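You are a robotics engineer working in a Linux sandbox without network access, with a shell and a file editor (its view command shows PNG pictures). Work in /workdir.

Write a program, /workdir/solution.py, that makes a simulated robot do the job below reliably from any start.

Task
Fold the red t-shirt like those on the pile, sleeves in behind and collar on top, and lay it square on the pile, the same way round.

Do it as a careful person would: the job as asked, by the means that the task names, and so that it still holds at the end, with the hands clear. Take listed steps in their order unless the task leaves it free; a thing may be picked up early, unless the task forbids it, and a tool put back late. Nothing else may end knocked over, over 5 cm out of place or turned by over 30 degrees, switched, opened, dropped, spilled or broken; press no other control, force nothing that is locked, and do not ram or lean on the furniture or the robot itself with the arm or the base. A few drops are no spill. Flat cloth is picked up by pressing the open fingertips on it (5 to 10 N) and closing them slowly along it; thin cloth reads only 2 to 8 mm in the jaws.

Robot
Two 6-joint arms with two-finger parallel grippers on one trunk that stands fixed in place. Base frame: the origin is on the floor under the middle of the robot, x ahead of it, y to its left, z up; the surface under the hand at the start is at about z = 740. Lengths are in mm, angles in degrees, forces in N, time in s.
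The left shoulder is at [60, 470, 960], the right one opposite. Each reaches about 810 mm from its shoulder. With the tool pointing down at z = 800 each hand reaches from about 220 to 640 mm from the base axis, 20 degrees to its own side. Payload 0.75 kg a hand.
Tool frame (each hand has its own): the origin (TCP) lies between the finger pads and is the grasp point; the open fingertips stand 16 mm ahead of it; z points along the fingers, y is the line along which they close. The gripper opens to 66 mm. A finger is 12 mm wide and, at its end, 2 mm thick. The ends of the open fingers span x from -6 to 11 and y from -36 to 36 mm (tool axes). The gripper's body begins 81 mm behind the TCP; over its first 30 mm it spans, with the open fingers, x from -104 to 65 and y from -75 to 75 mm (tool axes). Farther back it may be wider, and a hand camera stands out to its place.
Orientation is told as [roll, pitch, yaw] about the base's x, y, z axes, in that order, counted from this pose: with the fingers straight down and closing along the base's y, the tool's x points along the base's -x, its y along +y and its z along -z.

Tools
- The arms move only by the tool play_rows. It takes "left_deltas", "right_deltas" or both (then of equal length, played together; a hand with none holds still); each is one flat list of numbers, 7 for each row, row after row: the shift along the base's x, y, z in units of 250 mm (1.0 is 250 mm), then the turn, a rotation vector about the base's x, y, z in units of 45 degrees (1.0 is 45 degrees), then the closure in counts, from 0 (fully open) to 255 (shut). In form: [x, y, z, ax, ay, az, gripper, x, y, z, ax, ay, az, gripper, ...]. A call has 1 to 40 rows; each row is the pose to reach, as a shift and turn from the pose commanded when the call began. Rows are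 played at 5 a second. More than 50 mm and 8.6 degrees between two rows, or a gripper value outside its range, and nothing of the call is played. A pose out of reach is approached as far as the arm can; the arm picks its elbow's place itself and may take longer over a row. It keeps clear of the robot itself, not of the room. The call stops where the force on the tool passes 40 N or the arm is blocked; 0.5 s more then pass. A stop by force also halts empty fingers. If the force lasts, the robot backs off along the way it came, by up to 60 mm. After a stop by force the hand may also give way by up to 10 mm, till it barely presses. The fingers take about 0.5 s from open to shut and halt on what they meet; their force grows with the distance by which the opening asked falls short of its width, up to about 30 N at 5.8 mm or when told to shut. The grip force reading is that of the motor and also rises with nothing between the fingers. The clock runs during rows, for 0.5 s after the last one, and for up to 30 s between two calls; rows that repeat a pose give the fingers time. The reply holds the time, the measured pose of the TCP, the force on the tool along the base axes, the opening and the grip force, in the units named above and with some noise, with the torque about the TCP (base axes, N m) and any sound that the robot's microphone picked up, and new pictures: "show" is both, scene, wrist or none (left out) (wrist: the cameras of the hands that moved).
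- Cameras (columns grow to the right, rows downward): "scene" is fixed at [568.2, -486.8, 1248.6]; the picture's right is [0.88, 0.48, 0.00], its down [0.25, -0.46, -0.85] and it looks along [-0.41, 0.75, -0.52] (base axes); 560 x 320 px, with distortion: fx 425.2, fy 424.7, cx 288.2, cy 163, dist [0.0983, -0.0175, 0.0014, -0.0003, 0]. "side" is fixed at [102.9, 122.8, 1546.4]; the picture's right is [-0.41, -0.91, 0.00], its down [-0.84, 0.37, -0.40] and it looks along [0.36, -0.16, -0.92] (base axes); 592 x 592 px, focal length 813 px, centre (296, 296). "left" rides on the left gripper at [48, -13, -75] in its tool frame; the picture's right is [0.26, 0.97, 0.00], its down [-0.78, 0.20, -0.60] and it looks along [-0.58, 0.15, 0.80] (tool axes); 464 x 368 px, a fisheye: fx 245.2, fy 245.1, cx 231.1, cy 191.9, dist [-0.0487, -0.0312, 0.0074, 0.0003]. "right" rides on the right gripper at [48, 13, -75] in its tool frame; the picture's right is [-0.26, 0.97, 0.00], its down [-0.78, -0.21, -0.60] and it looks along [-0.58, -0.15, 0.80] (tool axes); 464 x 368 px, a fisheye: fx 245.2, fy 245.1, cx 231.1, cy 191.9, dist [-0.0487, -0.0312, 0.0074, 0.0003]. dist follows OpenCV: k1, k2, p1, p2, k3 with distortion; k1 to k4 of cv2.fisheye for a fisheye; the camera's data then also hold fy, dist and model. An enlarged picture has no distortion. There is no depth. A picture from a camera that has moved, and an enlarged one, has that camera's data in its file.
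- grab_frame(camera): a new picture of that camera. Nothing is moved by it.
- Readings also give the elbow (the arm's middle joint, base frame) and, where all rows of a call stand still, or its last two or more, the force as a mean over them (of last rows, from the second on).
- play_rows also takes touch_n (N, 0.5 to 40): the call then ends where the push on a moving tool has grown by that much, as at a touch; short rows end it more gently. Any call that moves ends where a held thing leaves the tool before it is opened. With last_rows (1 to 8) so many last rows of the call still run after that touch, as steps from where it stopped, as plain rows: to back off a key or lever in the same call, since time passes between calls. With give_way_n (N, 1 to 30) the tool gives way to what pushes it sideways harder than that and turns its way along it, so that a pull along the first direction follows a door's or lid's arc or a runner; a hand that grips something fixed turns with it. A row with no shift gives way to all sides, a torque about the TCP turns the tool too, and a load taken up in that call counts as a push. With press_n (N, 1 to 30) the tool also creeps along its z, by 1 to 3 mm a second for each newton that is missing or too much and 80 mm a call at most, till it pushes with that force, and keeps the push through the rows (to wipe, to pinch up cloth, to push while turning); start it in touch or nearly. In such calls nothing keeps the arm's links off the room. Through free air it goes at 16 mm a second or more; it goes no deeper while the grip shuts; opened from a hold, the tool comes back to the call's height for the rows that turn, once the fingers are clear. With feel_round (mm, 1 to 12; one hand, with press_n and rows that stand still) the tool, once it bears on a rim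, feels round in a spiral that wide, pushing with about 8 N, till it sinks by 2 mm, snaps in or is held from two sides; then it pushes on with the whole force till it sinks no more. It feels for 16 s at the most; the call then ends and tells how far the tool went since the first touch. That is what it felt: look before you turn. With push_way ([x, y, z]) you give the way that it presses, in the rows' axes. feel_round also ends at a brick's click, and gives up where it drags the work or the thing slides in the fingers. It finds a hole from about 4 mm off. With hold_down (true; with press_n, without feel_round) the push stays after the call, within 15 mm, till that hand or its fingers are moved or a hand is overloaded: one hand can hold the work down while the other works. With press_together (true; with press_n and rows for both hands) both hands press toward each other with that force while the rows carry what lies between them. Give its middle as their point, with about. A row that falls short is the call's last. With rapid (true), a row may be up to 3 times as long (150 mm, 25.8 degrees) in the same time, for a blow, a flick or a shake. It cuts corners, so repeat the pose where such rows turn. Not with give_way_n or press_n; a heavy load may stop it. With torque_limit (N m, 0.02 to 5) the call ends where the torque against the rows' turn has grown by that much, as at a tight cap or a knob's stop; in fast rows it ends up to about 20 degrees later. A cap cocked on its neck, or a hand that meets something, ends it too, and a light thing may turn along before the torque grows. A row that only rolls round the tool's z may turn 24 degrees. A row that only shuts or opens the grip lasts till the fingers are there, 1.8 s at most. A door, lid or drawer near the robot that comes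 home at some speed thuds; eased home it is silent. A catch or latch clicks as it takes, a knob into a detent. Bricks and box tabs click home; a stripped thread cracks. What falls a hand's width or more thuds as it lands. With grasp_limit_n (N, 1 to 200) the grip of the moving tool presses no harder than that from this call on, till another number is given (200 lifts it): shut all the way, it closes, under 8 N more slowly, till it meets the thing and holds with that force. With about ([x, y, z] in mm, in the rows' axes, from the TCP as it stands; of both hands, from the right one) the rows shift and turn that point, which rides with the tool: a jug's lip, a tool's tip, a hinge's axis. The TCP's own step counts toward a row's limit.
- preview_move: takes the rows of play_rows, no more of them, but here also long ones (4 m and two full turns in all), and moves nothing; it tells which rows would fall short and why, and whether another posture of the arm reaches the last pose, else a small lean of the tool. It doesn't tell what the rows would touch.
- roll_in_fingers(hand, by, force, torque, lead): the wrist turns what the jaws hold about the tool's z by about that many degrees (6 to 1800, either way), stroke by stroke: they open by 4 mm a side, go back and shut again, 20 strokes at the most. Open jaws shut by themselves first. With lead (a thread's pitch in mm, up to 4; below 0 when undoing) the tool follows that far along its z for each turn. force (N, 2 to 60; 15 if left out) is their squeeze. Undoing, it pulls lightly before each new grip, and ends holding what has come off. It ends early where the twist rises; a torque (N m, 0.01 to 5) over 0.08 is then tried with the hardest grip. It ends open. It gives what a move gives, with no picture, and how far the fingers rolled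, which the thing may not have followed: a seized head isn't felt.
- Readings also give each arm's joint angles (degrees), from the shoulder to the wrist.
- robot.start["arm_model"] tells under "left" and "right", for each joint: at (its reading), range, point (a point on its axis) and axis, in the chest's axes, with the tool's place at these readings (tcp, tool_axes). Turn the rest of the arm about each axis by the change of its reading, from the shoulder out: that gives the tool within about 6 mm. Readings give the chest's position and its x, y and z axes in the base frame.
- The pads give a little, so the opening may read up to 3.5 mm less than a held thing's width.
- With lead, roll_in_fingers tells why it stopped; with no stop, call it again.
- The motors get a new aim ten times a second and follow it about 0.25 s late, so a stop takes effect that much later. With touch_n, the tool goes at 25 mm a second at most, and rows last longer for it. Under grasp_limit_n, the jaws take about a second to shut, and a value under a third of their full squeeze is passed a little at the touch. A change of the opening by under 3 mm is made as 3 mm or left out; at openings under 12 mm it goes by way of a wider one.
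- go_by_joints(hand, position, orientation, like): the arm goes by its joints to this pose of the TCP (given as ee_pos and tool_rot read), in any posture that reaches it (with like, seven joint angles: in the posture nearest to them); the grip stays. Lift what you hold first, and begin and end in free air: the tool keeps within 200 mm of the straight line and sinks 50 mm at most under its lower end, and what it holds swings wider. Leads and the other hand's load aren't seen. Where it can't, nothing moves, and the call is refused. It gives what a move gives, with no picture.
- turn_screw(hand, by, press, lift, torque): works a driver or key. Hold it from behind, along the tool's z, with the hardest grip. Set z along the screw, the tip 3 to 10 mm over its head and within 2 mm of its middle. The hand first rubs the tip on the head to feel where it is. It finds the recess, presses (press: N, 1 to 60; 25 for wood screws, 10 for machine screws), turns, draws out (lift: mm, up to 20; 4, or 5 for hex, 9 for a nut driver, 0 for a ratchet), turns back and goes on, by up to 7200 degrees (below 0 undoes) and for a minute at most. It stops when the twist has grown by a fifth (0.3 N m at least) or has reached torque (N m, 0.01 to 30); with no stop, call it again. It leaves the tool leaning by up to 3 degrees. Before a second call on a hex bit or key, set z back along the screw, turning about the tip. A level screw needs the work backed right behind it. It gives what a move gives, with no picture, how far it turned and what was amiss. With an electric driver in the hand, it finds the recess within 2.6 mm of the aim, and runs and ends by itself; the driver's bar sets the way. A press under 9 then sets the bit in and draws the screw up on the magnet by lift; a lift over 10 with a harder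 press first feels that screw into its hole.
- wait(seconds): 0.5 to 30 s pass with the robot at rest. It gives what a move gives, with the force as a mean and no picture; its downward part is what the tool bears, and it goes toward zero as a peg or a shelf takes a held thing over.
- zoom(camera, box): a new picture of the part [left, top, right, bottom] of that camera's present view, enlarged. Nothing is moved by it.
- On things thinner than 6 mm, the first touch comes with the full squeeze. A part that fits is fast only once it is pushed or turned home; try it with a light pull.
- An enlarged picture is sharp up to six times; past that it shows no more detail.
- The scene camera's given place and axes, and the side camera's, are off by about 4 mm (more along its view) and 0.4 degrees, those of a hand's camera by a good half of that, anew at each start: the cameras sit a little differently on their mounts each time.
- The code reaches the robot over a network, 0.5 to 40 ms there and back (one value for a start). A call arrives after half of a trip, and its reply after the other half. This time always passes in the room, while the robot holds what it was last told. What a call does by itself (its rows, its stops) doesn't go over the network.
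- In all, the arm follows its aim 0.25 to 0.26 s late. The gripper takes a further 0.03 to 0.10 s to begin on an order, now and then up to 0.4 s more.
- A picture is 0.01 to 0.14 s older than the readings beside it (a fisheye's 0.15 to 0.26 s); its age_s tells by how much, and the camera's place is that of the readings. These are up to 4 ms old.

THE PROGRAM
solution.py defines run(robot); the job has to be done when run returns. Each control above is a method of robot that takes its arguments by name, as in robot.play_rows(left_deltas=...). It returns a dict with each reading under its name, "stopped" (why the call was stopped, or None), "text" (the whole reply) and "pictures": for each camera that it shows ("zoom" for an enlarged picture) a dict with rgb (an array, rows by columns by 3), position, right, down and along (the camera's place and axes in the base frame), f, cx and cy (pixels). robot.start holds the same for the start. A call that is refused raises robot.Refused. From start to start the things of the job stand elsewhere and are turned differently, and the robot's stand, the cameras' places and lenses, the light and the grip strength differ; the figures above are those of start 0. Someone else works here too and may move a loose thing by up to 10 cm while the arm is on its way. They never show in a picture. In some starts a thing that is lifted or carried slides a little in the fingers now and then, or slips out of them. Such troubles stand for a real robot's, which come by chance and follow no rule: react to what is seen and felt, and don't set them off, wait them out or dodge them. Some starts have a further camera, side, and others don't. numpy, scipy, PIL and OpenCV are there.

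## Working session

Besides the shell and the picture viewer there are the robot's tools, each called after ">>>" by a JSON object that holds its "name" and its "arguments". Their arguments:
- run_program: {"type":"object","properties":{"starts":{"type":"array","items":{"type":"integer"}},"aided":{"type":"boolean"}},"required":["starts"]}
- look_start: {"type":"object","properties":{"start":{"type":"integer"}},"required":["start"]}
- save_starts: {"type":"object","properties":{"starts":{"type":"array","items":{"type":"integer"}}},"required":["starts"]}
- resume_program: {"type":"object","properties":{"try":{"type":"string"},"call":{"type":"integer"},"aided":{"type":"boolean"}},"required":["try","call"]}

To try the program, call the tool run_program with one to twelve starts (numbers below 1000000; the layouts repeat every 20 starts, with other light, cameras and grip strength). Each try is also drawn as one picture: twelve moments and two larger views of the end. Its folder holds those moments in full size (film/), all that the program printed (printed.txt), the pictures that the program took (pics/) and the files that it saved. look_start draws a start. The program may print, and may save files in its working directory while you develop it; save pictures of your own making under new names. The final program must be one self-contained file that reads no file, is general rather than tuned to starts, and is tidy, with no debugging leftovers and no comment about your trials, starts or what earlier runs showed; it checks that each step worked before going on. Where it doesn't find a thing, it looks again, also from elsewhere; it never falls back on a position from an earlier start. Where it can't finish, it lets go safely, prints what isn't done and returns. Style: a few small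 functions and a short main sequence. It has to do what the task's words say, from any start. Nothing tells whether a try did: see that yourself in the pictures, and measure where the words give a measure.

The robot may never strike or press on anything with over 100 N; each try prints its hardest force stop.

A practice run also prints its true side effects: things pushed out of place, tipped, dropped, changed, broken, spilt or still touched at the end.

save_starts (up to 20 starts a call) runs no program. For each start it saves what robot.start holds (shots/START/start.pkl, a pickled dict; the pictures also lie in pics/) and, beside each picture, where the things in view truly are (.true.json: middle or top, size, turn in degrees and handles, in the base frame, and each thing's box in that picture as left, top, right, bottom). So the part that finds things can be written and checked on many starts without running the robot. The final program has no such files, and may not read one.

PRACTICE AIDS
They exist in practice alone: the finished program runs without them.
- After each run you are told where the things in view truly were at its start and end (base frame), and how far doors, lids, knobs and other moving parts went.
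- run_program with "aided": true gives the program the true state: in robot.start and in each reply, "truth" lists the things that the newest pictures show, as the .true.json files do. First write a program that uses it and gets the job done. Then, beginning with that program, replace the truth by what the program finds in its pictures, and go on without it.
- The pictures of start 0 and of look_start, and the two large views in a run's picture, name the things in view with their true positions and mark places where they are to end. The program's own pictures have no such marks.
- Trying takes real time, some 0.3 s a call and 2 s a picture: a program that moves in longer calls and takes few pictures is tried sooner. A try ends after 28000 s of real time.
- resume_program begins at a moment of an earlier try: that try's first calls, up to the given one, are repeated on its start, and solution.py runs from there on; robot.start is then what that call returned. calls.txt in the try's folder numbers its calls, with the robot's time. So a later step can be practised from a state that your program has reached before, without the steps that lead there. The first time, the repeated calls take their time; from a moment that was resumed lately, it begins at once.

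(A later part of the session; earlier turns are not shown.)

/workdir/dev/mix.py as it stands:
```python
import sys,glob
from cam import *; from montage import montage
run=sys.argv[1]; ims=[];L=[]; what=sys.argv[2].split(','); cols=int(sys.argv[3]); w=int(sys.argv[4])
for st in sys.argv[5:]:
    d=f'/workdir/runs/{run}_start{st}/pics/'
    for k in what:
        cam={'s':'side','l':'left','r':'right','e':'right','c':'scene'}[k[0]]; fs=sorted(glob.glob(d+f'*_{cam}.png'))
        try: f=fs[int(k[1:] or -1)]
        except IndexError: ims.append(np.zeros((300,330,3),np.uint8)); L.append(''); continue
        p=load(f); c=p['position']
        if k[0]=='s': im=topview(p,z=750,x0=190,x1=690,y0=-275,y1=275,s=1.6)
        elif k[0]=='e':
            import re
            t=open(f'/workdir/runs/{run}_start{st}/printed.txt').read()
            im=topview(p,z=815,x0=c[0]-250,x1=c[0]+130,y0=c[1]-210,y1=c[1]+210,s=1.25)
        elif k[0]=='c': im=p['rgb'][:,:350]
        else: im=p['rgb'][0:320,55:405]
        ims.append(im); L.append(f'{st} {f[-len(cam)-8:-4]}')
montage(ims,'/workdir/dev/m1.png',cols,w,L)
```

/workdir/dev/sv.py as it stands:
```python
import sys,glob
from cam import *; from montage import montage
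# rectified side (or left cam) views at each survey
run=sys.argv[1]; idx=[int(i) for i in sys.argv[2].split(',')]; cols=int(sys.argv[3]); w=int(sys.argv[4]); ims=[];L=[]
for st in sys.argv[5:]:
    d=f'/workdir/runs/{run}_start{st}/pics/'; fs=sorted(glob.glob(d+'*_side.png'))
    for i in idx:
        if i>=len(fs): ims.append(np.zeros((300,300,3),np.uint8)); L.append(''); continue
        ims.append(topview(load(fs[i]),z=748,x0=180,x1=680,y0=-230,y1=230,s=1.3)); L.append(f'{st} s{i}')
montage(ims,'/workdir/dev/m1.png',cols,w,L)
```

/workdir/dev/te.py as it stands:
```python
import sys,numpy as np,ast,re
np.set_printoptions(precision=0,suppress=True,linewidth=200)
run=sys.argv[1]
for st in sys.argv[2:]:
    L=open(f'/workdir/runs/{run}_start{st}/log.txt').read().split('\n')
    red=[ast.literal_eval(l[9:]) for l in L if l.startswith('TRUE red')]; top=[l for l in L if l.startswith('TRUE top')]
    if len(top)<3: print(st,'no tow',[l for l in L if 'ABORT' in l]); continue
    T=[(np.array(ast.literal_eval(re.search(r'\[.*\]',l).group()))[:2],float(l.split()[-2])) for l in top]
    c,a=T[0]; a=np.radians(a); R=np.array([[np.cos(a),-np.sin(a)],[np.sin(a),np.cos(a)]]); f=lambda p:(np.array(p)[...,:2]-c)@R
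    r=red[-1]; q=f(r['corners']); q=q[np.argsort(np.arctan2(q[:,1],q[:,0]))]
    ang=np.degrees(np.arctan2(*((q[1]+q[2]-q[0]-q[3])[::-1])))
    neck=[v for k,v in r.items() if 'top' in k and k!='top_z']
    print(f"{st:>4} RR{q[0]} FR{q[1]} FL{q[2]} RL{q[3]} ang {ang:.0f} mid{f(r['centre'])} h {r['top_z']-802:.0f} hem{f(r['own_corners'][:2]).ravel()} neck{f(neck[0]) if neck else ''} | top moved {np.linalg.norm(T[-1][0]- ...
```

View /workdir/dev/m1.png

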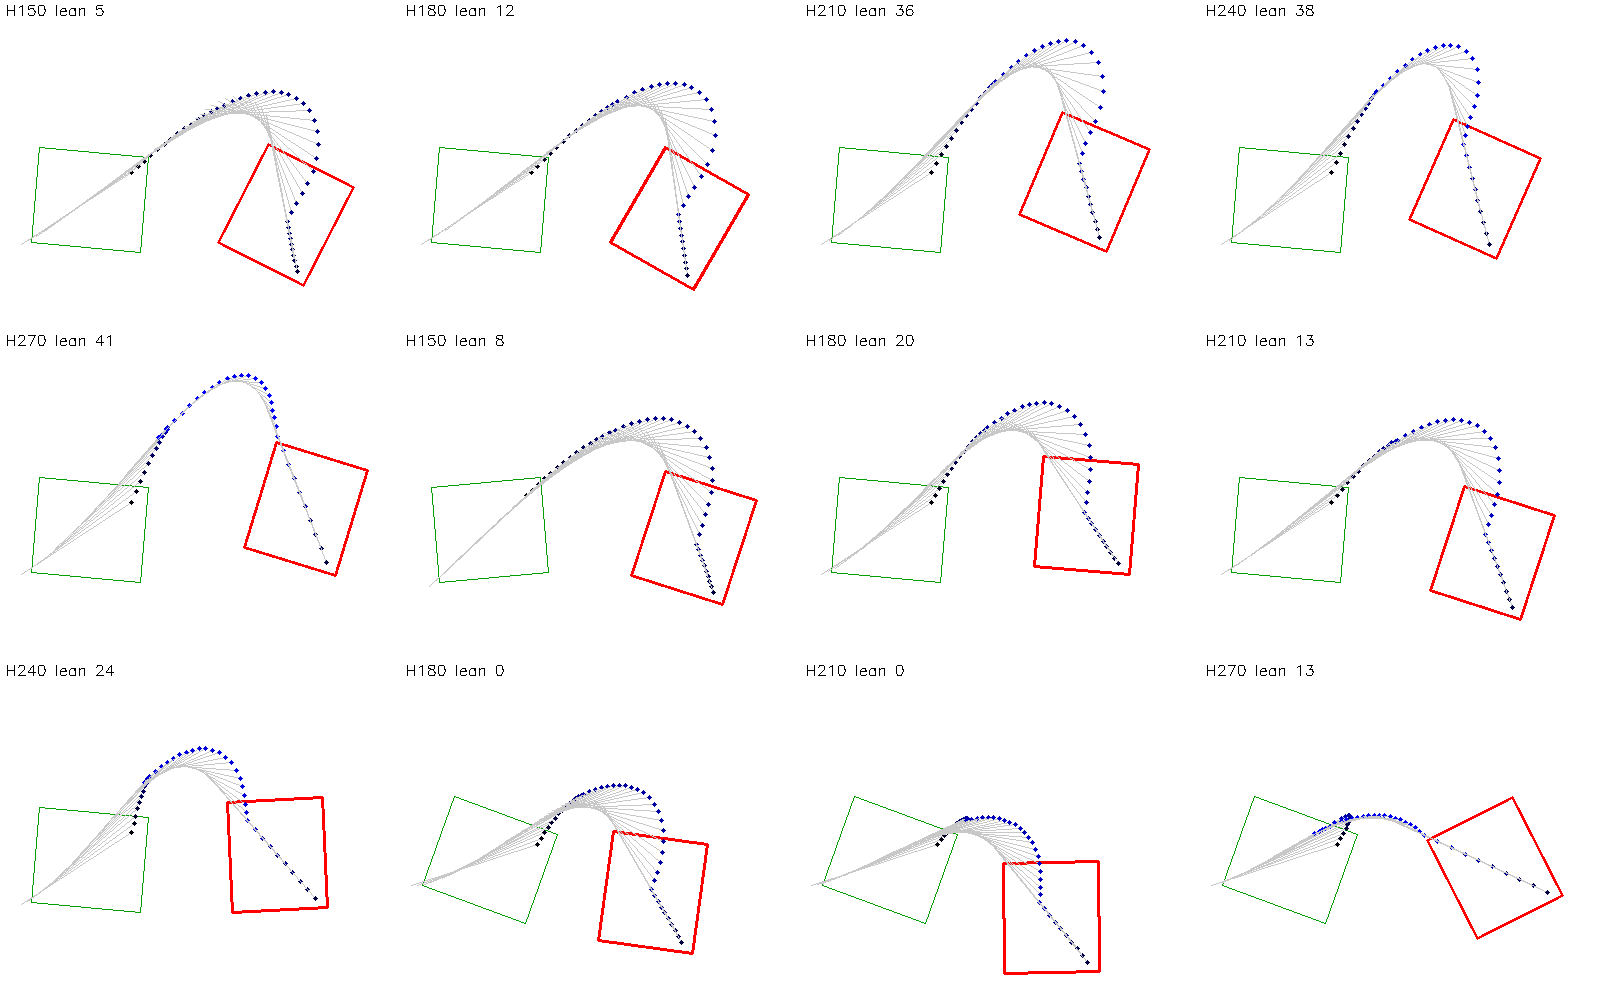

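>>> {"name": "run_program", "arguments": {"starts": [4,10,12,14,17,7,15,79,3,8,2,31], "aided": true}}

```text
start 4: the program ran to its end; ended at 132 s after 95 calls; force stops 0; side effects: none; picture: runs/014_start4/film.png
truly, at the start (base frame, mm): red t-shirt middle [421.0, 0.0, 742.0], its own corners (two of the hem, then the upper outer ends) [[189.0, -167.0, 742.0], [190.0, 166.0, 742.0], [536.0, 252.0, 743.0], [536.0, -253.0, 743.0]], the middle of its top edge [624.0, 0.0, 742.0], 100% lying open; folded red t-shirt middle [390.0, -422.0, 792.0], turned -117.0 degrees; folded red t-shirt middle [395.0, -416.0, 771.0], turned -116.0 degrees; folded red t-shirt middle [387.0, -419.0, 750.0], turned -119.0 degrees
truly, at the end (base frame, mm): red t-shirt middle [366.0, -438.0, 812.0], its own corners (two of the hem, then the upper outer ends) [[473.0, -534.0, 797.0], [399.0, -550.0, 800.0], [356.0, -463.0, 807.0], [378.0, -413.0, 817.0]], the middle of its top edge [414.0, -506.0, 810.0], 29% lying open; folded red t-shirt middle [385.0, -420.0, 792.0], turned -116.0 degrees; folded red t-shirt middle [395.0, -416.0, 771.0], turned -116.0 degrees; folded red t-shirt middle [387.0, -419.0, 750.0], turned -119.0 degrees

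start 10: the program ran to its end; ended at 128 s after 95 calls; force stops 0; side effects: none; picture: runs/014_start10/film.png
truly, at the start (base frame, mm): red t-shirt middle [421.0, 0.0, 742.0], its own corners (two of the hem, then the upper outer ends) [[190.0, -167.0, 742.0], [190.0, 166.0, 742.0], [536.0, 252.0, 743.0], [536.0, -252.0, 743.0]], the middle of its top edge [624.0, 0.0, 742.0], 100% lying open; folded red t-shirt middle [383.0, -409.0, 792.0], turned -120.0 degrees; folded red t-shirt middle [388.0, -403.0, 771.0], turned -118.0 degrees; folded red t-shirt middle [380.0, -406.0, 750.0], turned -121.0 degrees
truly, at the end (base frame, mm): red t-shirt middle [370.0, -425.0, 821.0], its own corners (two of the hem, then the upper outer ends) [[482.0, -443.0, 813.0], [443.0, -509.0, 816.0], [346.0, -412.0, 839.0], [414.0, -417.0, 810.0]], the middle of its top edge [439.0, -454.0, 810.0], 23% lying open; folded red t-shirt middle [383.0, -409.0, 792.0], turned -120.0 degrees; folded red t-shirt middle [388.0, -403.0, 771.0], turned -118.0 degrees; folded red t-shirt middle [380.0, -406.0, 750.0], turned -121.0 degrees

start 12: the program ran to its end; ended at 133 s after 95 calls; force stops 0; side effects: none; picture: runs/014_start12/film.png
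truly, at the start (base frame, mm): red t-shirt middle [421.0, 0.0, 742.0], its own corners (two of the hem, then the upper outer ends) [[190.0, -167.0, 742.0], [190.0, 166.0, 742.0], [536.0, 252.0, 743.0], [536.0, -252.0, 743.0]], the middle of its top edge [624.0, 0.0, 742.0], 100% lying open
truly, at the end (base frame, mm): red t-shirt middle [455.0, -428.0, 815.0], its own corners (two of the hem, then the upper outer ends) [[587.0, -446.0, 810.0], [531.0, -501.0, 813.0], [477.0, -436.0, 811.0], [468.0, -456.0, 817.0]], the middle of its top edge [523.0, -496.0, 813.0], 29% lying open; folded red t-shirt middle [456.0, -419.0, 792.0], turned -113.0 degrees; folded red t-shirt middle [461.0, -415.0, 771.0], turned -112.0 degrees; folded red t-shirt middle [453.0, -417.0, 750.0], turned -115.0 degrees

start 14: the program ran to its end; ended at 174 s after 107 calls; force stops 0; side effects: none; picture: runs/014_start14/film.png
truly, at the start (base frame, mm): red t-shirt middle [421.0, 0.0, 742.0], its own corners (two of the hem, then the upper outer ends) [[189.0, -167.0, 742.0], [190.0, 166.0, 742.0], [536.0, 252.0, 743.0], [536.0, -253.0, 743.0]], the middle of its top edge [624.0, 0.0, 742.0], 100% lying open; folded red t-shirt middle [442.0, -400.0, 792.0], turned -114.0 degrees; folded red t-shirt middle [447.0, -396.0, 771.0], turned -113.0 degrees; folded red t-shirt middle [439.0, -397.0, 750.0], turned -115.0 degrees
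truly, at the end (base frame, mm): red t-shirt middle [458.0, -402.0, 820.0], its own corners (two of the hem, then the upper outer ends) [[614.0, -363.0, 797.0], [521.0, -426.0, 824.0], [487.0, -395.0, 835.0], [578.0, -396.0, 819.0]], the middle of its top edge [529.0, -424.0, 823.0], 26% lying open; folded red t-shirt middle [442.0, -400.0, 792.0], turned -114.0 degrees; folded red t-shirt middle [447.0, -396.0, 771.0], turned -113.0 degrees; folded red t-shirt middle [439.0, -397.0, 750.0], turned -115.0 degrees

start 17: the program ran to its end; ended at 154 s after 111 calls; force stops 0; side effects: none; picture: runs/014_start17/film.png
truly, at the start (base frame, mm): red t-shirt middle [421.0, 0.0, 742.0], its own corners (two of the hem, then the upper outer ends) [[189.0, -167.0, 742.0], [190.0, 166.0, 742.0], [536.0, 252.0, 743.0], [536.0, -253.0, 743.0]], the middle of its top edge [624.0, 0.0, 742.0], 100% lying open; folded red t-shirt middle [462.0, -462.0, 792.0], turned -107.0 degrees; folded red t-shirt middle [467.0, -461.0, 771.0], turned -106.0 degrees; folded red t-shirt middle [460.0, -464.0, 750.0], turned -109.0 degrees
truly, at the end (base frame, mm): red t-shirt middle [412.0, -443.0, 815.0], its own corners (two of the hem, then the upper outer ends) [[588.0, -378.0, 742.0], [525.0, -479.0, 808.0], [465.0, -426.0, 823.0], [436.0, -480.0, 831.0]], the middle of its top edge [391.0, -524.0, 820.0], 29% lying open; folded red t-shirt middle [462.0, -462.0, 792.0], turned -107.0 degrees; folded red t-shirt middle [467.0, -461.0, 771.0], turned -106.0 degrees; folded red t-shirt middle [460.0, -464.0, 750.0], turned -109.0 degrees

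start 7: the program ran to its end; ended at 133 s after 96 calls; force stops 0; side effects: none; picture: runs/014_start7/film.png
truly, at the start (base frame, mm): red t-shirt middle [421.0, 0.0, 742.0], its own corners (two of the hem, then the upper outer ends) [[189.0, -167.0, 742.0], [190.0, 166.0, 742.0], [536.0, 252.0, 743.0], [536.0, -253.0, 743.0]], the middle of its top edge [624.0, 0.0, 742.0], 100% lying open; folded red t-shirt middle [404.0, -438.0, 792.0], turned -108.0 degrees; folded red t-shirt middle [409.0, -438.0, 771.0], turned -106.0 degrees; folded red t-shirt middle [402.0, -440.0, 750.0], turned -109.0 degrees
truly, at the end (base frame, mm): red t-shirt middle [401.0, -455.0, 814.0], its own corners (two of the hem, then the upper outer ends) [[524.0, -480.0, 819.0], [467.0, -554.0, 812.0], [410.0, -452.0, 809.0], [396.0, -439.0, 822.0]], the middle of its top edge [489.0, -498.0, 809.0], 29% lying open; folded red t-shirt middle [395.0, -438.0, 792.0], turned -107.0 degrees; folded red t-shirt middle [409.0, -438.0, 771.0], turned -106.0 degrees; folded red t-shirt middle [402.0, -440.0, 750.0], turned -109.0 degrees

start 15: the program ran to its end; ended at 140 s after 96 calls; force stops 0; side effects: none; picture: runs/014_start15/film.png
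truly, at the start (base frame, mm): red t-shirt middle [421.0, 0.0, 742.0], its own corners (two of the hem, then the upper outer ends) [[189.0, -167.0, 742.0], [190.0, 166.0, 742.0], [536.0, 252.0, 743.0], [536.0, -253.0, 743.0]], the middle of its top edge [624.0, 0.0, 742.0], 100% lying open; folded red t-shirt middle [449.0, -423.0, 792.0], turned -95.0 degrees; folded red t-shirt middle [455.0, -422.0, 771.0], turned -94.0 degrees; folded red t-shirt middle [449.0, -430.0, 750.0], turned -97.0 degrees
truly, at the end (base frame, mm): red t-shirt middle [448.0, -444.0, 820.0], its own corners (two of the hem, then the upper outer ends) [[570.0, -433.0, 815.0], [540.0, -494.0, 816.0], [429.0, -468.0, 819.0], [428.0, -416.0, 848.0]], the middle of its top edge [535.0, -453.0, 811.0], 25% lying open; folded red t-shirt middle [448.0, -423.0, 792.0], turned -94.0 degrees; folded red t-shirt middle [455.0, -422.0, 771.0], turned -94.0 degrees; folded red t-shirt middle [449.0, -430.0, 750.0], turned -97.0 degrees

start 79: the program ran to its end; ended at 142 s after 104 calls; force stops 0; side effects: none; picture: runs/014_start79/film.png
truly, at the start (base frame, mm): red t-shirt middle [421.0, 0.0, 742.0], its own corners (two of the hem, then the upper outer ends) [[189.0, -167.0, 742.0], [190.0, 166.0, 742.0], [536.0, 252.0, 743.0], [536.0, -253.0, 743.0]], the middle of its top edge [624.0, 0.0, 742.0], 100% lying open; folded red t-shirt middle [374.0, -435.0, 792.0], turned -108.0 degrees; folded red t-shirt middle [379.0, -434.0, 771.0], turned -107.0 degrees
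truly, at the end (base frame, mm): red t-shirt middle [375.0, -450.0, 820.0], its own corners (two of the hem, then the upper outer ends) [[502.0, -472.0, 814.0], [451.0, -523.0, 812.0], [403.0, -463.0, 808.0], [412.0, -407.0, 820.0]], the middle of its top edge [456.0, -487.0, 821.0], 25% lying open; folded red t-shirt middle [374.0, -435.0, 792.0], turned -108.0 degrees; folded red t-shirt middle [379.0, -434.0, 771.0], turned -107.0 degrees; folded red t-shirt middle [372.0, -437.0, 750.0], turned -110.0 degrees

start 3: the program ran to its end; ended at 132 s after 96 calls; force stops 0; side effects: none; picture: runs/014_start3/film.png
truly, at the start (base frame, mm): red t-shirt middle [421.0, 0.0, 742.0], its own corners (two of the hem, then the upper outer ends) [[189.0, -167.0, 742.0], [190.0, 166.0, 742.0], [536.0, 252.0, 743.0], [536.0, -253.0, 743.0]], the middle of its top edge [624.0, 0.0, 742.0], 100% lying open; folded red t-shirt middle [430.0, -405.0, 792.0], turned -87.0 degrees; folded red t-shirt middle [437.0, -397.0, 771.0], turned -85.0 degrees; folded red t-shirt middle [432.0, -405.0, 750.0], turned -88.0 degrees
truly, at the end (base frame, mm): red t-shirt middle [423.0, -391.0, 814.0], its own corners (two of the hem, then the upper outer ends) [[535.0, -333.0, 812.0], [528.0, -438.0, 823.0], [452.0, -406.0, 809.0], [446.0, -343.0, 825.0]], the middle of its top edge [521.0, -403.0, 808.0], 30% lying open; folded red t-shirt middle [430.0, -405.0, 792.0], turned -87.0 degrees; folded red t-shirt middle [437.0, -397.0, 771.0], turned -85.0 degrees; folded red t-shirt middle [432.0, -405.0, 750.0], turned -88.0 degrees

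start 8: the program ran to its end; ended at 138 s after 99 calls; force stops 0; side effects: none; picture: runs/014_start8/film.png
truly, at the start (base frame, mm): red t-shirt middle [421.0, 0.0, 742.0], its own corners (two of the hem, then the upper outer ends) [[189.0, -167.0, 742.0], [190.0, 166.0, 742.0], [536.0, 252.0, 743.0], [536.0, -253.0, 743.0]], the middle of its top edge [624.0, 0.0, 742.0], 100% lying open; folded red t-shirt middle [355.0, -356.0, 792.0], turned -98.0 degrees; folded red t-shirt middle [361.0, -358.0, 771.0], turned -97.0 degrees; folded red t-shirt middle [354.0, -365.0, 750.0], turned -100.0 degrees
truly, at the end (base frame, mm): red t-shirt middle [347.0, -384.0, 814.0], its own corners (two of the hem, then the upper outer ends) [[462.0, -432.0, 813.0], [433.0, -461.0, 811.0], [377.0, -409.0, 807.0], [322.0, -372.0, 812.0]], the middle of its top edge [433.0, -426.0, 812.0], 27% lying open; folded red t-shirt middle [355.0, -356.0, 792.0], turned -98.0 degrees; folded red t-shirt middle [361.0, -358.0, 771.0], turned -97.0 degrees; folded red t-shirt middle [354.0, -365.0, 750.0], turned -100.0 degrees

start 2: the program ran to its end; ended at 135 s after 100 calls; force stops 0; side effects: none; picture: runs/014_start2/film.png
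truly, at the start (base frame, mm): red t-shirt middle [421.0, 0.0, 742.0], its own corners (two of the hem, then the upper outer ends) [[189.0, -167.0, 742.0], [190.0, 166.0, 742.0], [536.0, 252.0, 743.0], [536.0, -253.0, 743.0]], the middle of its top edge [624.0, 0.0, 742.0], 100% lying open; folded red t-shirt middle [305.0, -353.0, 792.0], turned -89.0 degrees; folded red t-shirt middle [312.0, -346.0, 771.0], turned -88.0 degrees; folded red t-shirt middle [305.0, -354.0, 750.0], turned -90.0 degrees
truly, at the end (base frame, mm): red t-shirt middle [300.0, -361.0, 817.0], its own corners (two of the hem, then the upper outer ends) [[418.0, -355.0, 812.0], [387.0, -385.0, 812.0], [336.0, -321.0, 820.0], [338.0, -375.0, 811.0]], the middle of its top edge [392.0, -384.0, 815.0], 28% lying open; folded red t-shirt middle [305.0, -353.0, 792.0], turned -89.0 degrees; folded red t-shirt middle [312.0, -346.0, 771.0], turned -88.0 degrees; folded red t-shirt middle [305.0, -354.0, 750.0], turned -90.0 degrees

start 31: the program ran to its end; ended at 130 s after 95 calls; force stops 0; side effects: none; picture: runs/014_start31/film.png
truly, at the start (base frame, mm): red t-shirt middle [421.0, 0.0, 742.0], its own corners (two of the hem, then the upper outer ends) [[189.0, -167.0, 742.0], [190.0, 166.0, 742.0], [536.0, 252.0, 743.0], [536.0, -253.0, 743.0]], the middle of its top edge [624.0, 0.0, 742.0], 100% lying open; folded red t-shirt middle [404.0, -440.0, 792.0], turned -63.0 degrees; folded red t-shirt middle [406.0, -437.0, 771.0], turned -62.0 degrees; folded red t-shirt middle [405.0, -446.0, 750.0], turned -64.0 degrees
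truly, at the end (base frame, mm): red t-shirt middle [391.0, -423.0, 805.0], its own corners (two of the hem, then the upper outer ends) [[414.0, -311.0, 782.0], [485.0, -394.0, 819.0], [400.0, -408.0, 807.0], [396.0, -259.0, 742.0]], the middle of its top edge [474.0, -405.0, 813.0], 32% lying open; folded red t-shirt middle [404.0, -440.0, 792.0], turned -63.0 degrees; folded red t-shirt middle [406.0, -437.0, 771.0], turned -62.0 degrees; folded red t-shirt middle [405.0, -446.0, 750.0], turned -64.0 degrees
```

```bash
cd /workdir/dev; S="4 10 12 14 17 7 15 79 3 8 2 31"; python3 sv.py 014 4 6 300 $S; cp m1.png m2.png; python3 sv.py 014 5 6 300 $S; cp m1.png m3.png; python3 mix.py 014 r-1 6 300 $S; python3 te.py 014 $S; cd ../runs; for s in $S; do echo -n "== $s "; head -1 014_start$s/log.txt; grep -h "^pinch\|ABORT\|>>" 014_start$s/log.txt | sed "s/shift.*//; s/pinch//" | cut -c1-200 | tr '\n' ';'; echo; done; ls 014_start4/pics | tr '\n' ' '
```

```text
   4 RR[-136.  -74.] FR[  52. -127.] FL[136. -14.] RL[-50.  87.] ang -22 mid[-14. -25.] h 37 hem[ 125.  -62.   66. -110.] neck | top moved 5 1
  10 RR[-110.  -94.] FR[ 100. -110.] FL[106.  78.] RL[-59.  16.] ang 7 mid[ -3. -20.] h 54 hem[103.  20. 102. -57.] neck | top moved 0 0
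  12 RR[-109.  -85.] FR[  99. -108.] FL[131.  82.] RL[-75.  90.] ang -4 mid[ 3. -9.] h 46 hem[131.  26. 101. -46.] neck | top moved 0 0
  14 RR[-97. -84.] FR[ 94. -75.] FL[142. 104.] RL[-57.  74.] ang 6 mid[15.  5.] h 54 hem[142. 104.  83.   8.] neck | top moved 0 0
  17 RR[-136.  -80.] FR[ 36. -78.] FL[ 99. 121.] RL[-118.   92.] ang 5 mid[-53.   4.] h 49 hem[ 96. 117.  65.   2.] neck | top moved 0 0
   7 RR[-111.  -85.] FR[  75. -125.] FL[132.  44.] RL[-65.  83.] ang -12 mid[  2. -17.] h 38 hem[127.  -3.  96. -91.] neck | top moved 9 1
  15 RR[-113.  -86.] FR[  90. -118.] FL[129.  54.] RL[-11.  71.] ang -8 mid[  1. -21.] h 51 hem[121.   1.  97. -63.] neck | top moved 1 1
  79 RR[-108.  -81.] FR[  83. -109.] FL[135.  47.] RL[-56.  79.] ang -9 mid[  6. -14.] h 53 hem[133.   4. 100. -60.] neck | top moved 0 0
   3 RR[-108.  -84.] FR[100. -85.] FL[112. 102.] RL[-98.  97.] ang 1 mid[-6. 14.] h 46 hem[109.  66.  96. -38.] neck | top moved 0 0
   8 RR[-118.  -89.] FR[  75. -124.] FL[139.  -4.] RL[-61.  75.] ang -16 mid[ -4. -29.] h 44 hem[117. -60.  92. -93.] neck | top moved 0 0
   2 RR[-116.  -84.] FR[  83. -105.] FL[128.  49.] RL[-84.  76.] ang -7 mid[-5. -8.] h 43 hem[113.  -4.  81. -33.] neck | top moved 0 0
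  31 RR[-106.  -89.] FR[  76. -105.] FL[ 68. 173.] RL[-24. 158.] ang -0 mid[-4. 21.] h 43 hem[ 67. 110.  93.   4.] neck | top moved 0 0
== 4 {'H': 150}
 right 2.2 ; left 2.2 ; left 2.2 ; right 2.5 ; left 3.0 ; right 2.5 ; right 6.0 ;
== 10 {'H': 180, 'karc': 0.85, 'kpow': 1.3}
 right 2.1 ; left 2.0 ; left 2.8 ; right 2.2 ; left 2.3 ; right 2.5 ; right 6.6 ;
== 12 {'H': 210, 'karc': 1.05}
 right 3.0 ; left 1.9 ; left 3.0 ; right 3.8 ; left 2.7 ; right 3.8 ; right 7.6 ;
== 14 {'H': 240, 'kpow': 2}
   >> stopped in row 4 (left hand): the held thing left the tool; the commanded pose is now the measured one ['stopped in row 4 (left hand): the held thing left the tool; the commanded pose is now the; right 3.6 ; left 0.0 ; left 2.5 ; left 2.8 ; right 2.5 ; left 3.9 ; right 3.9 ; right 7.8 ;
== 17 {'H': 270, 'ktwist': 1}
 right 2.4 ; left 2.2 ; left 2.4 ; right 1.9 ; left 0.8 ; right 1.2 ; left 0.0 ; left 6.8 ;   >> stopped in row 3 (right hand): the held thing left the tool; the commanded pose is now the measured one ['stopped in row 3 (right hand): the held thing left the tool; the commanded pose is now t; right 6.1 ;
== 7 {'H': 150, 'kland': 44, 'psi': 95, 'follow': 40}
 right 2.8 ; left 2.0 ; left 2.8 ; right 2.0 ; left 3.9 ; right 2.8 ; right 6.2 ;
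== 15 {'H': 180, 'kfollow': 20, 's': 0.3}
 right 5.7 ; left 2.1 ; left 2.4 ; right 2.7 ; left 4.2 ; right 3.0 ; right 6.6 ;
== 79 {'H': 210, 'kb': 4, 's': 0.3, 'follow': 10}
 right 2.6 ; left 1.7 ; left 3.3 ; right 2.0 ; left 4.0 ; right 0.0 ; right 5.6 ; right 7.3 ;
== 3 {'H': 240, 'karc': 0.85, 'kpow': 2, 'ktwist': 0.4}
 right 2.6 ; left 1.6 ;   >> stopped in row 4 (right hand): the held thing left the tool; the commanded pose is now the measured one ['stopped in row 4 (right hand): the held thing left the tool; the commanded pose is now t; left 2.2 ; right 2.8 ; left 4.2 ; right 3.8 ; right 8.0 ;
== 8 {'H': 180, 'karc': 1.05, 'kpow': 2, 'kb': 24, 'psi': 70}
 right 2.3 ; left 1.7 ; left 4.9 ; right 3.8 ; left 4.0 ; right 2.9 ; right 7.6 ;
== 2 {'H': 210, 'kland': 24, 'psi': 70, 'follow': 40}
 right 3.1 ; left 2.2 ;   >> stopped in row 4 (right hand): the held thing left the tool; the commanded pose is now the measured one ['stopped in row 4 (right hand): the held thing left the tool; the commanded pose is now t; left 3.1 ; right 2.0 ; left 4.1 ; right 3.2 ; right 6.8 ;
== 31 {'H': 270, 'kstay': 0.3, 'kwide': 8, 'psi': 70}
 right 2.4 ; left 2.4 ; left 2.4 ; right 3.2 ; left 2.8 ; right 3.6 ; right 7.2 ;
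000_left.json 000_left.png 000_right.json 000_right.png 000_scene.json 000_scene.png 000_side.json 000_side.png 002_left.json 002_left.png 003_right.json 003_right.png 004_scene.json 004_scene.png 005_side.json 005_side.png 009_left.json 009_left.png 010_right.json 010_right.png 011_scene.json 011_scene.png 012_side.json 012_side.png 014_right.json 014_right.png 015_left.json 015_left.png 027_left.json 027_left.png 028_right.json 028_right.png 029_scene.json 029_scene.png 030_side.json 030_side.png 034_left.json 034_left.png 035_right.json 035_right.png 036_scene.json 036_scene.png 037_side.json 037_side.png 039_left.json 039_left.png 040_right.json 040_right.png 053_left.json 053_left.png 054_right.json 054_right.png 055_scene.json 055_scene.png 056_side.json 056_side.png 059_left.json 059_left.png 060_right.json 060_right.png 072_left.json 072_left.png 073_right.json 073_right.png 074_scene.json 074_scene.png 075_side.json 075_side.png 079_left.json 079_left.png 080_right.json 080_right.png 081_scene.json 081_scene.png 082_side.json 082_side.png 084_right.json 084_right.png 086_right.json 086_right.png 089_right.json 089_right.png 091_right.json 091_right.png 100_left.json 100_left.png 102_left.json 102_left.png 104_left.json 104_left.png 107_left.json 107_left.png 109_left.json 109_left.png 113_right.json 113_right.png 114_left.json 114_left.png 
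```

View /workdir/dev/m2.png

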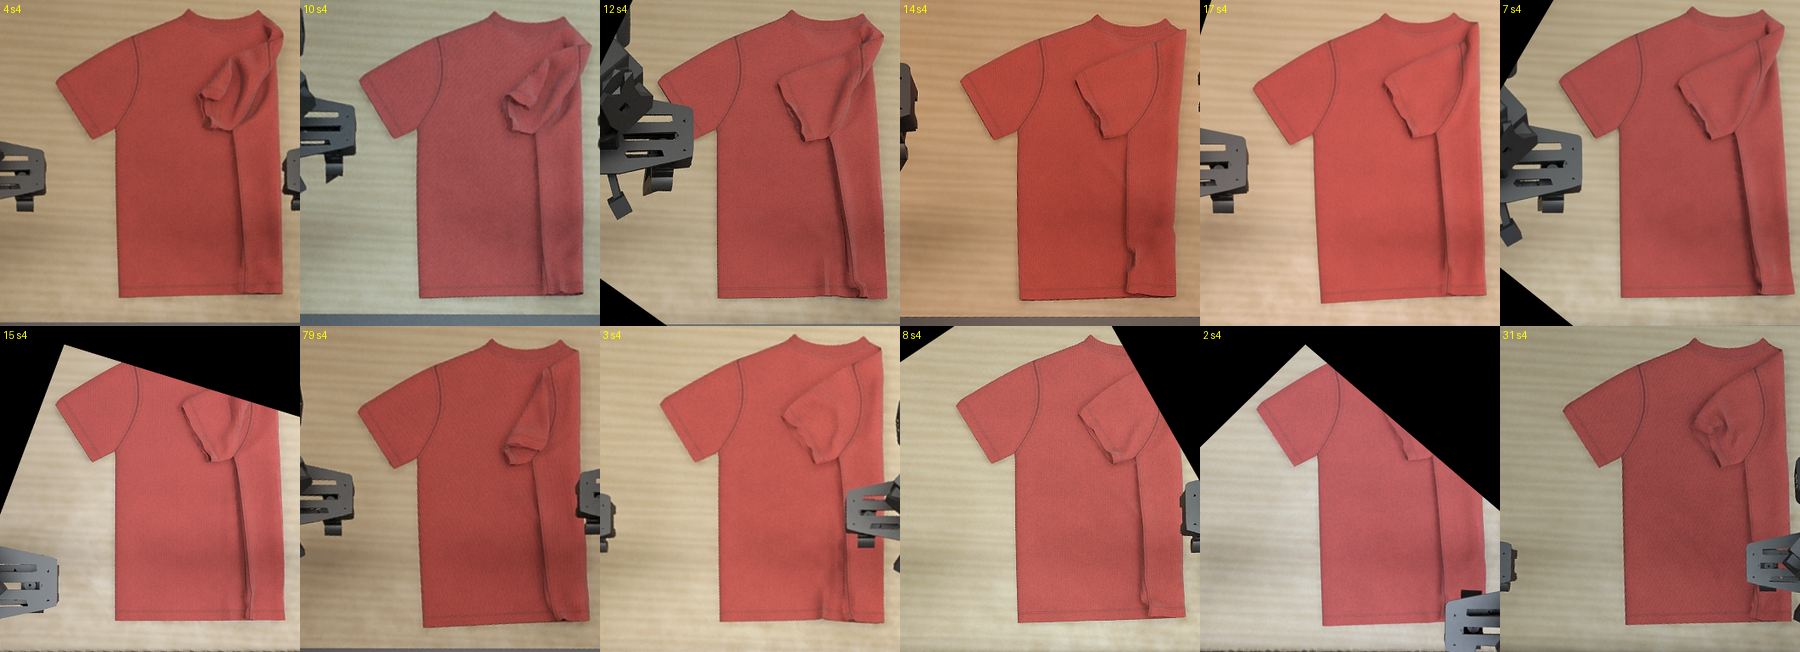

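View /workdir/dev/m3.png

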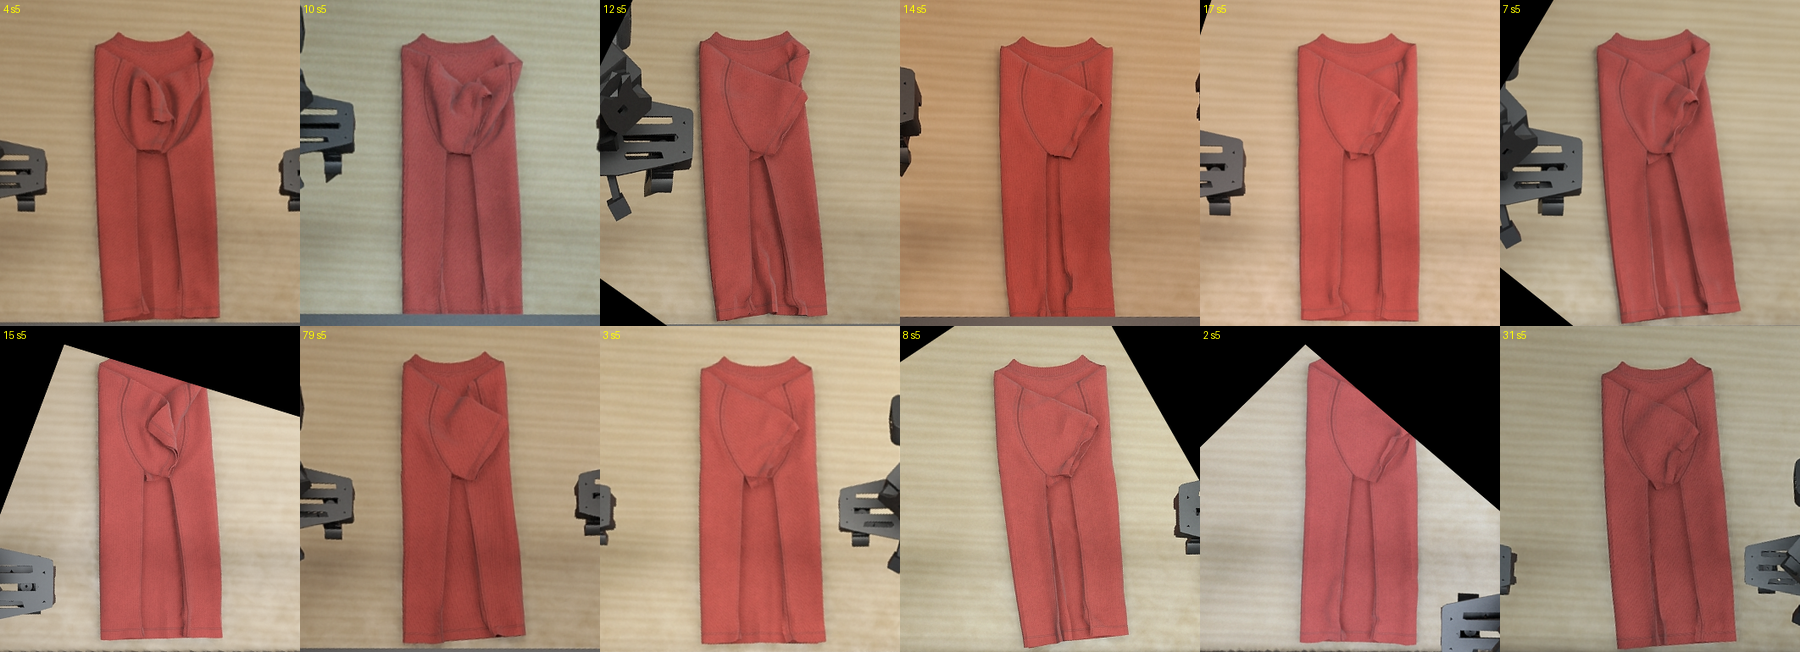

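View /workdir/dev/m1.png

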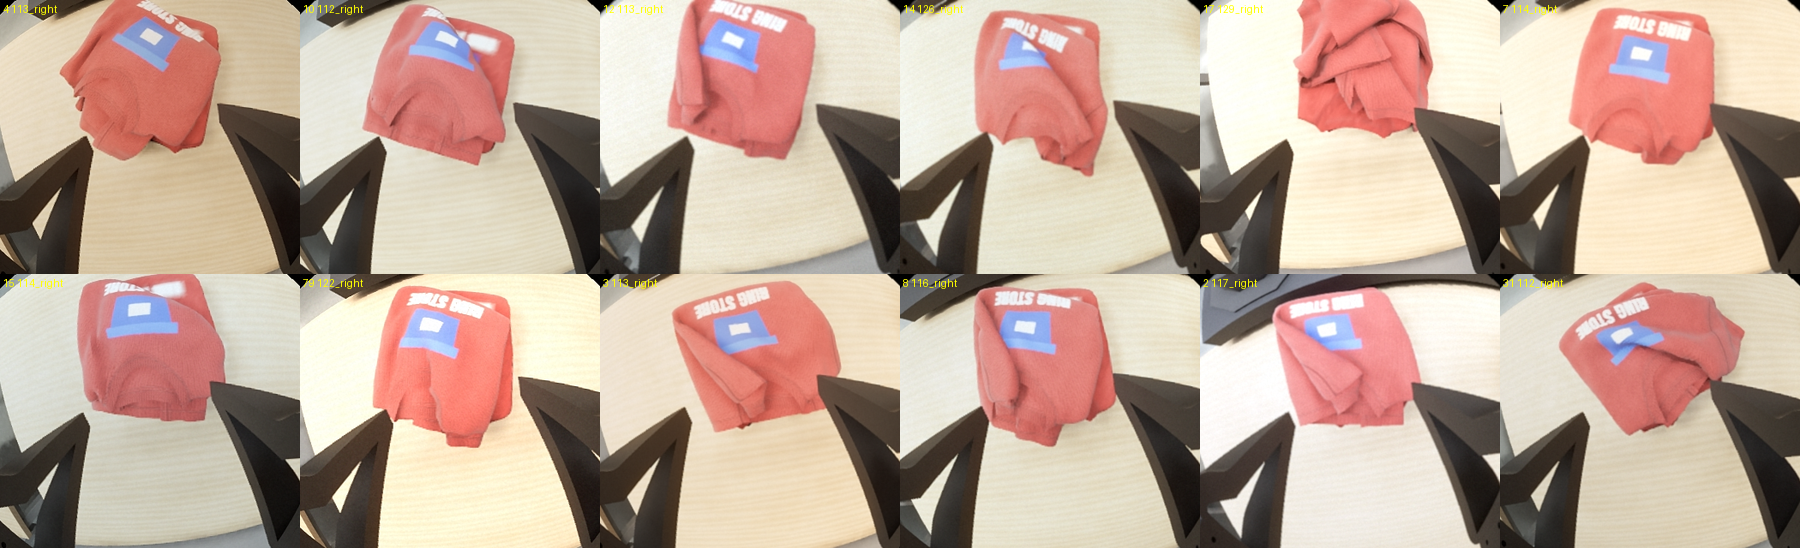

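```bash
cd /workdir/dev; S="4 10 12 14 17 7 15 79 3 8 2 31"; python3 sv.py 014 6 6 300 $S; cp m1.png m2.png; python3 mix.py 014 l-6,l-5,l-4,l-3,l-2 5 330 4 7 10 12 3
```

```text
(no output)
```

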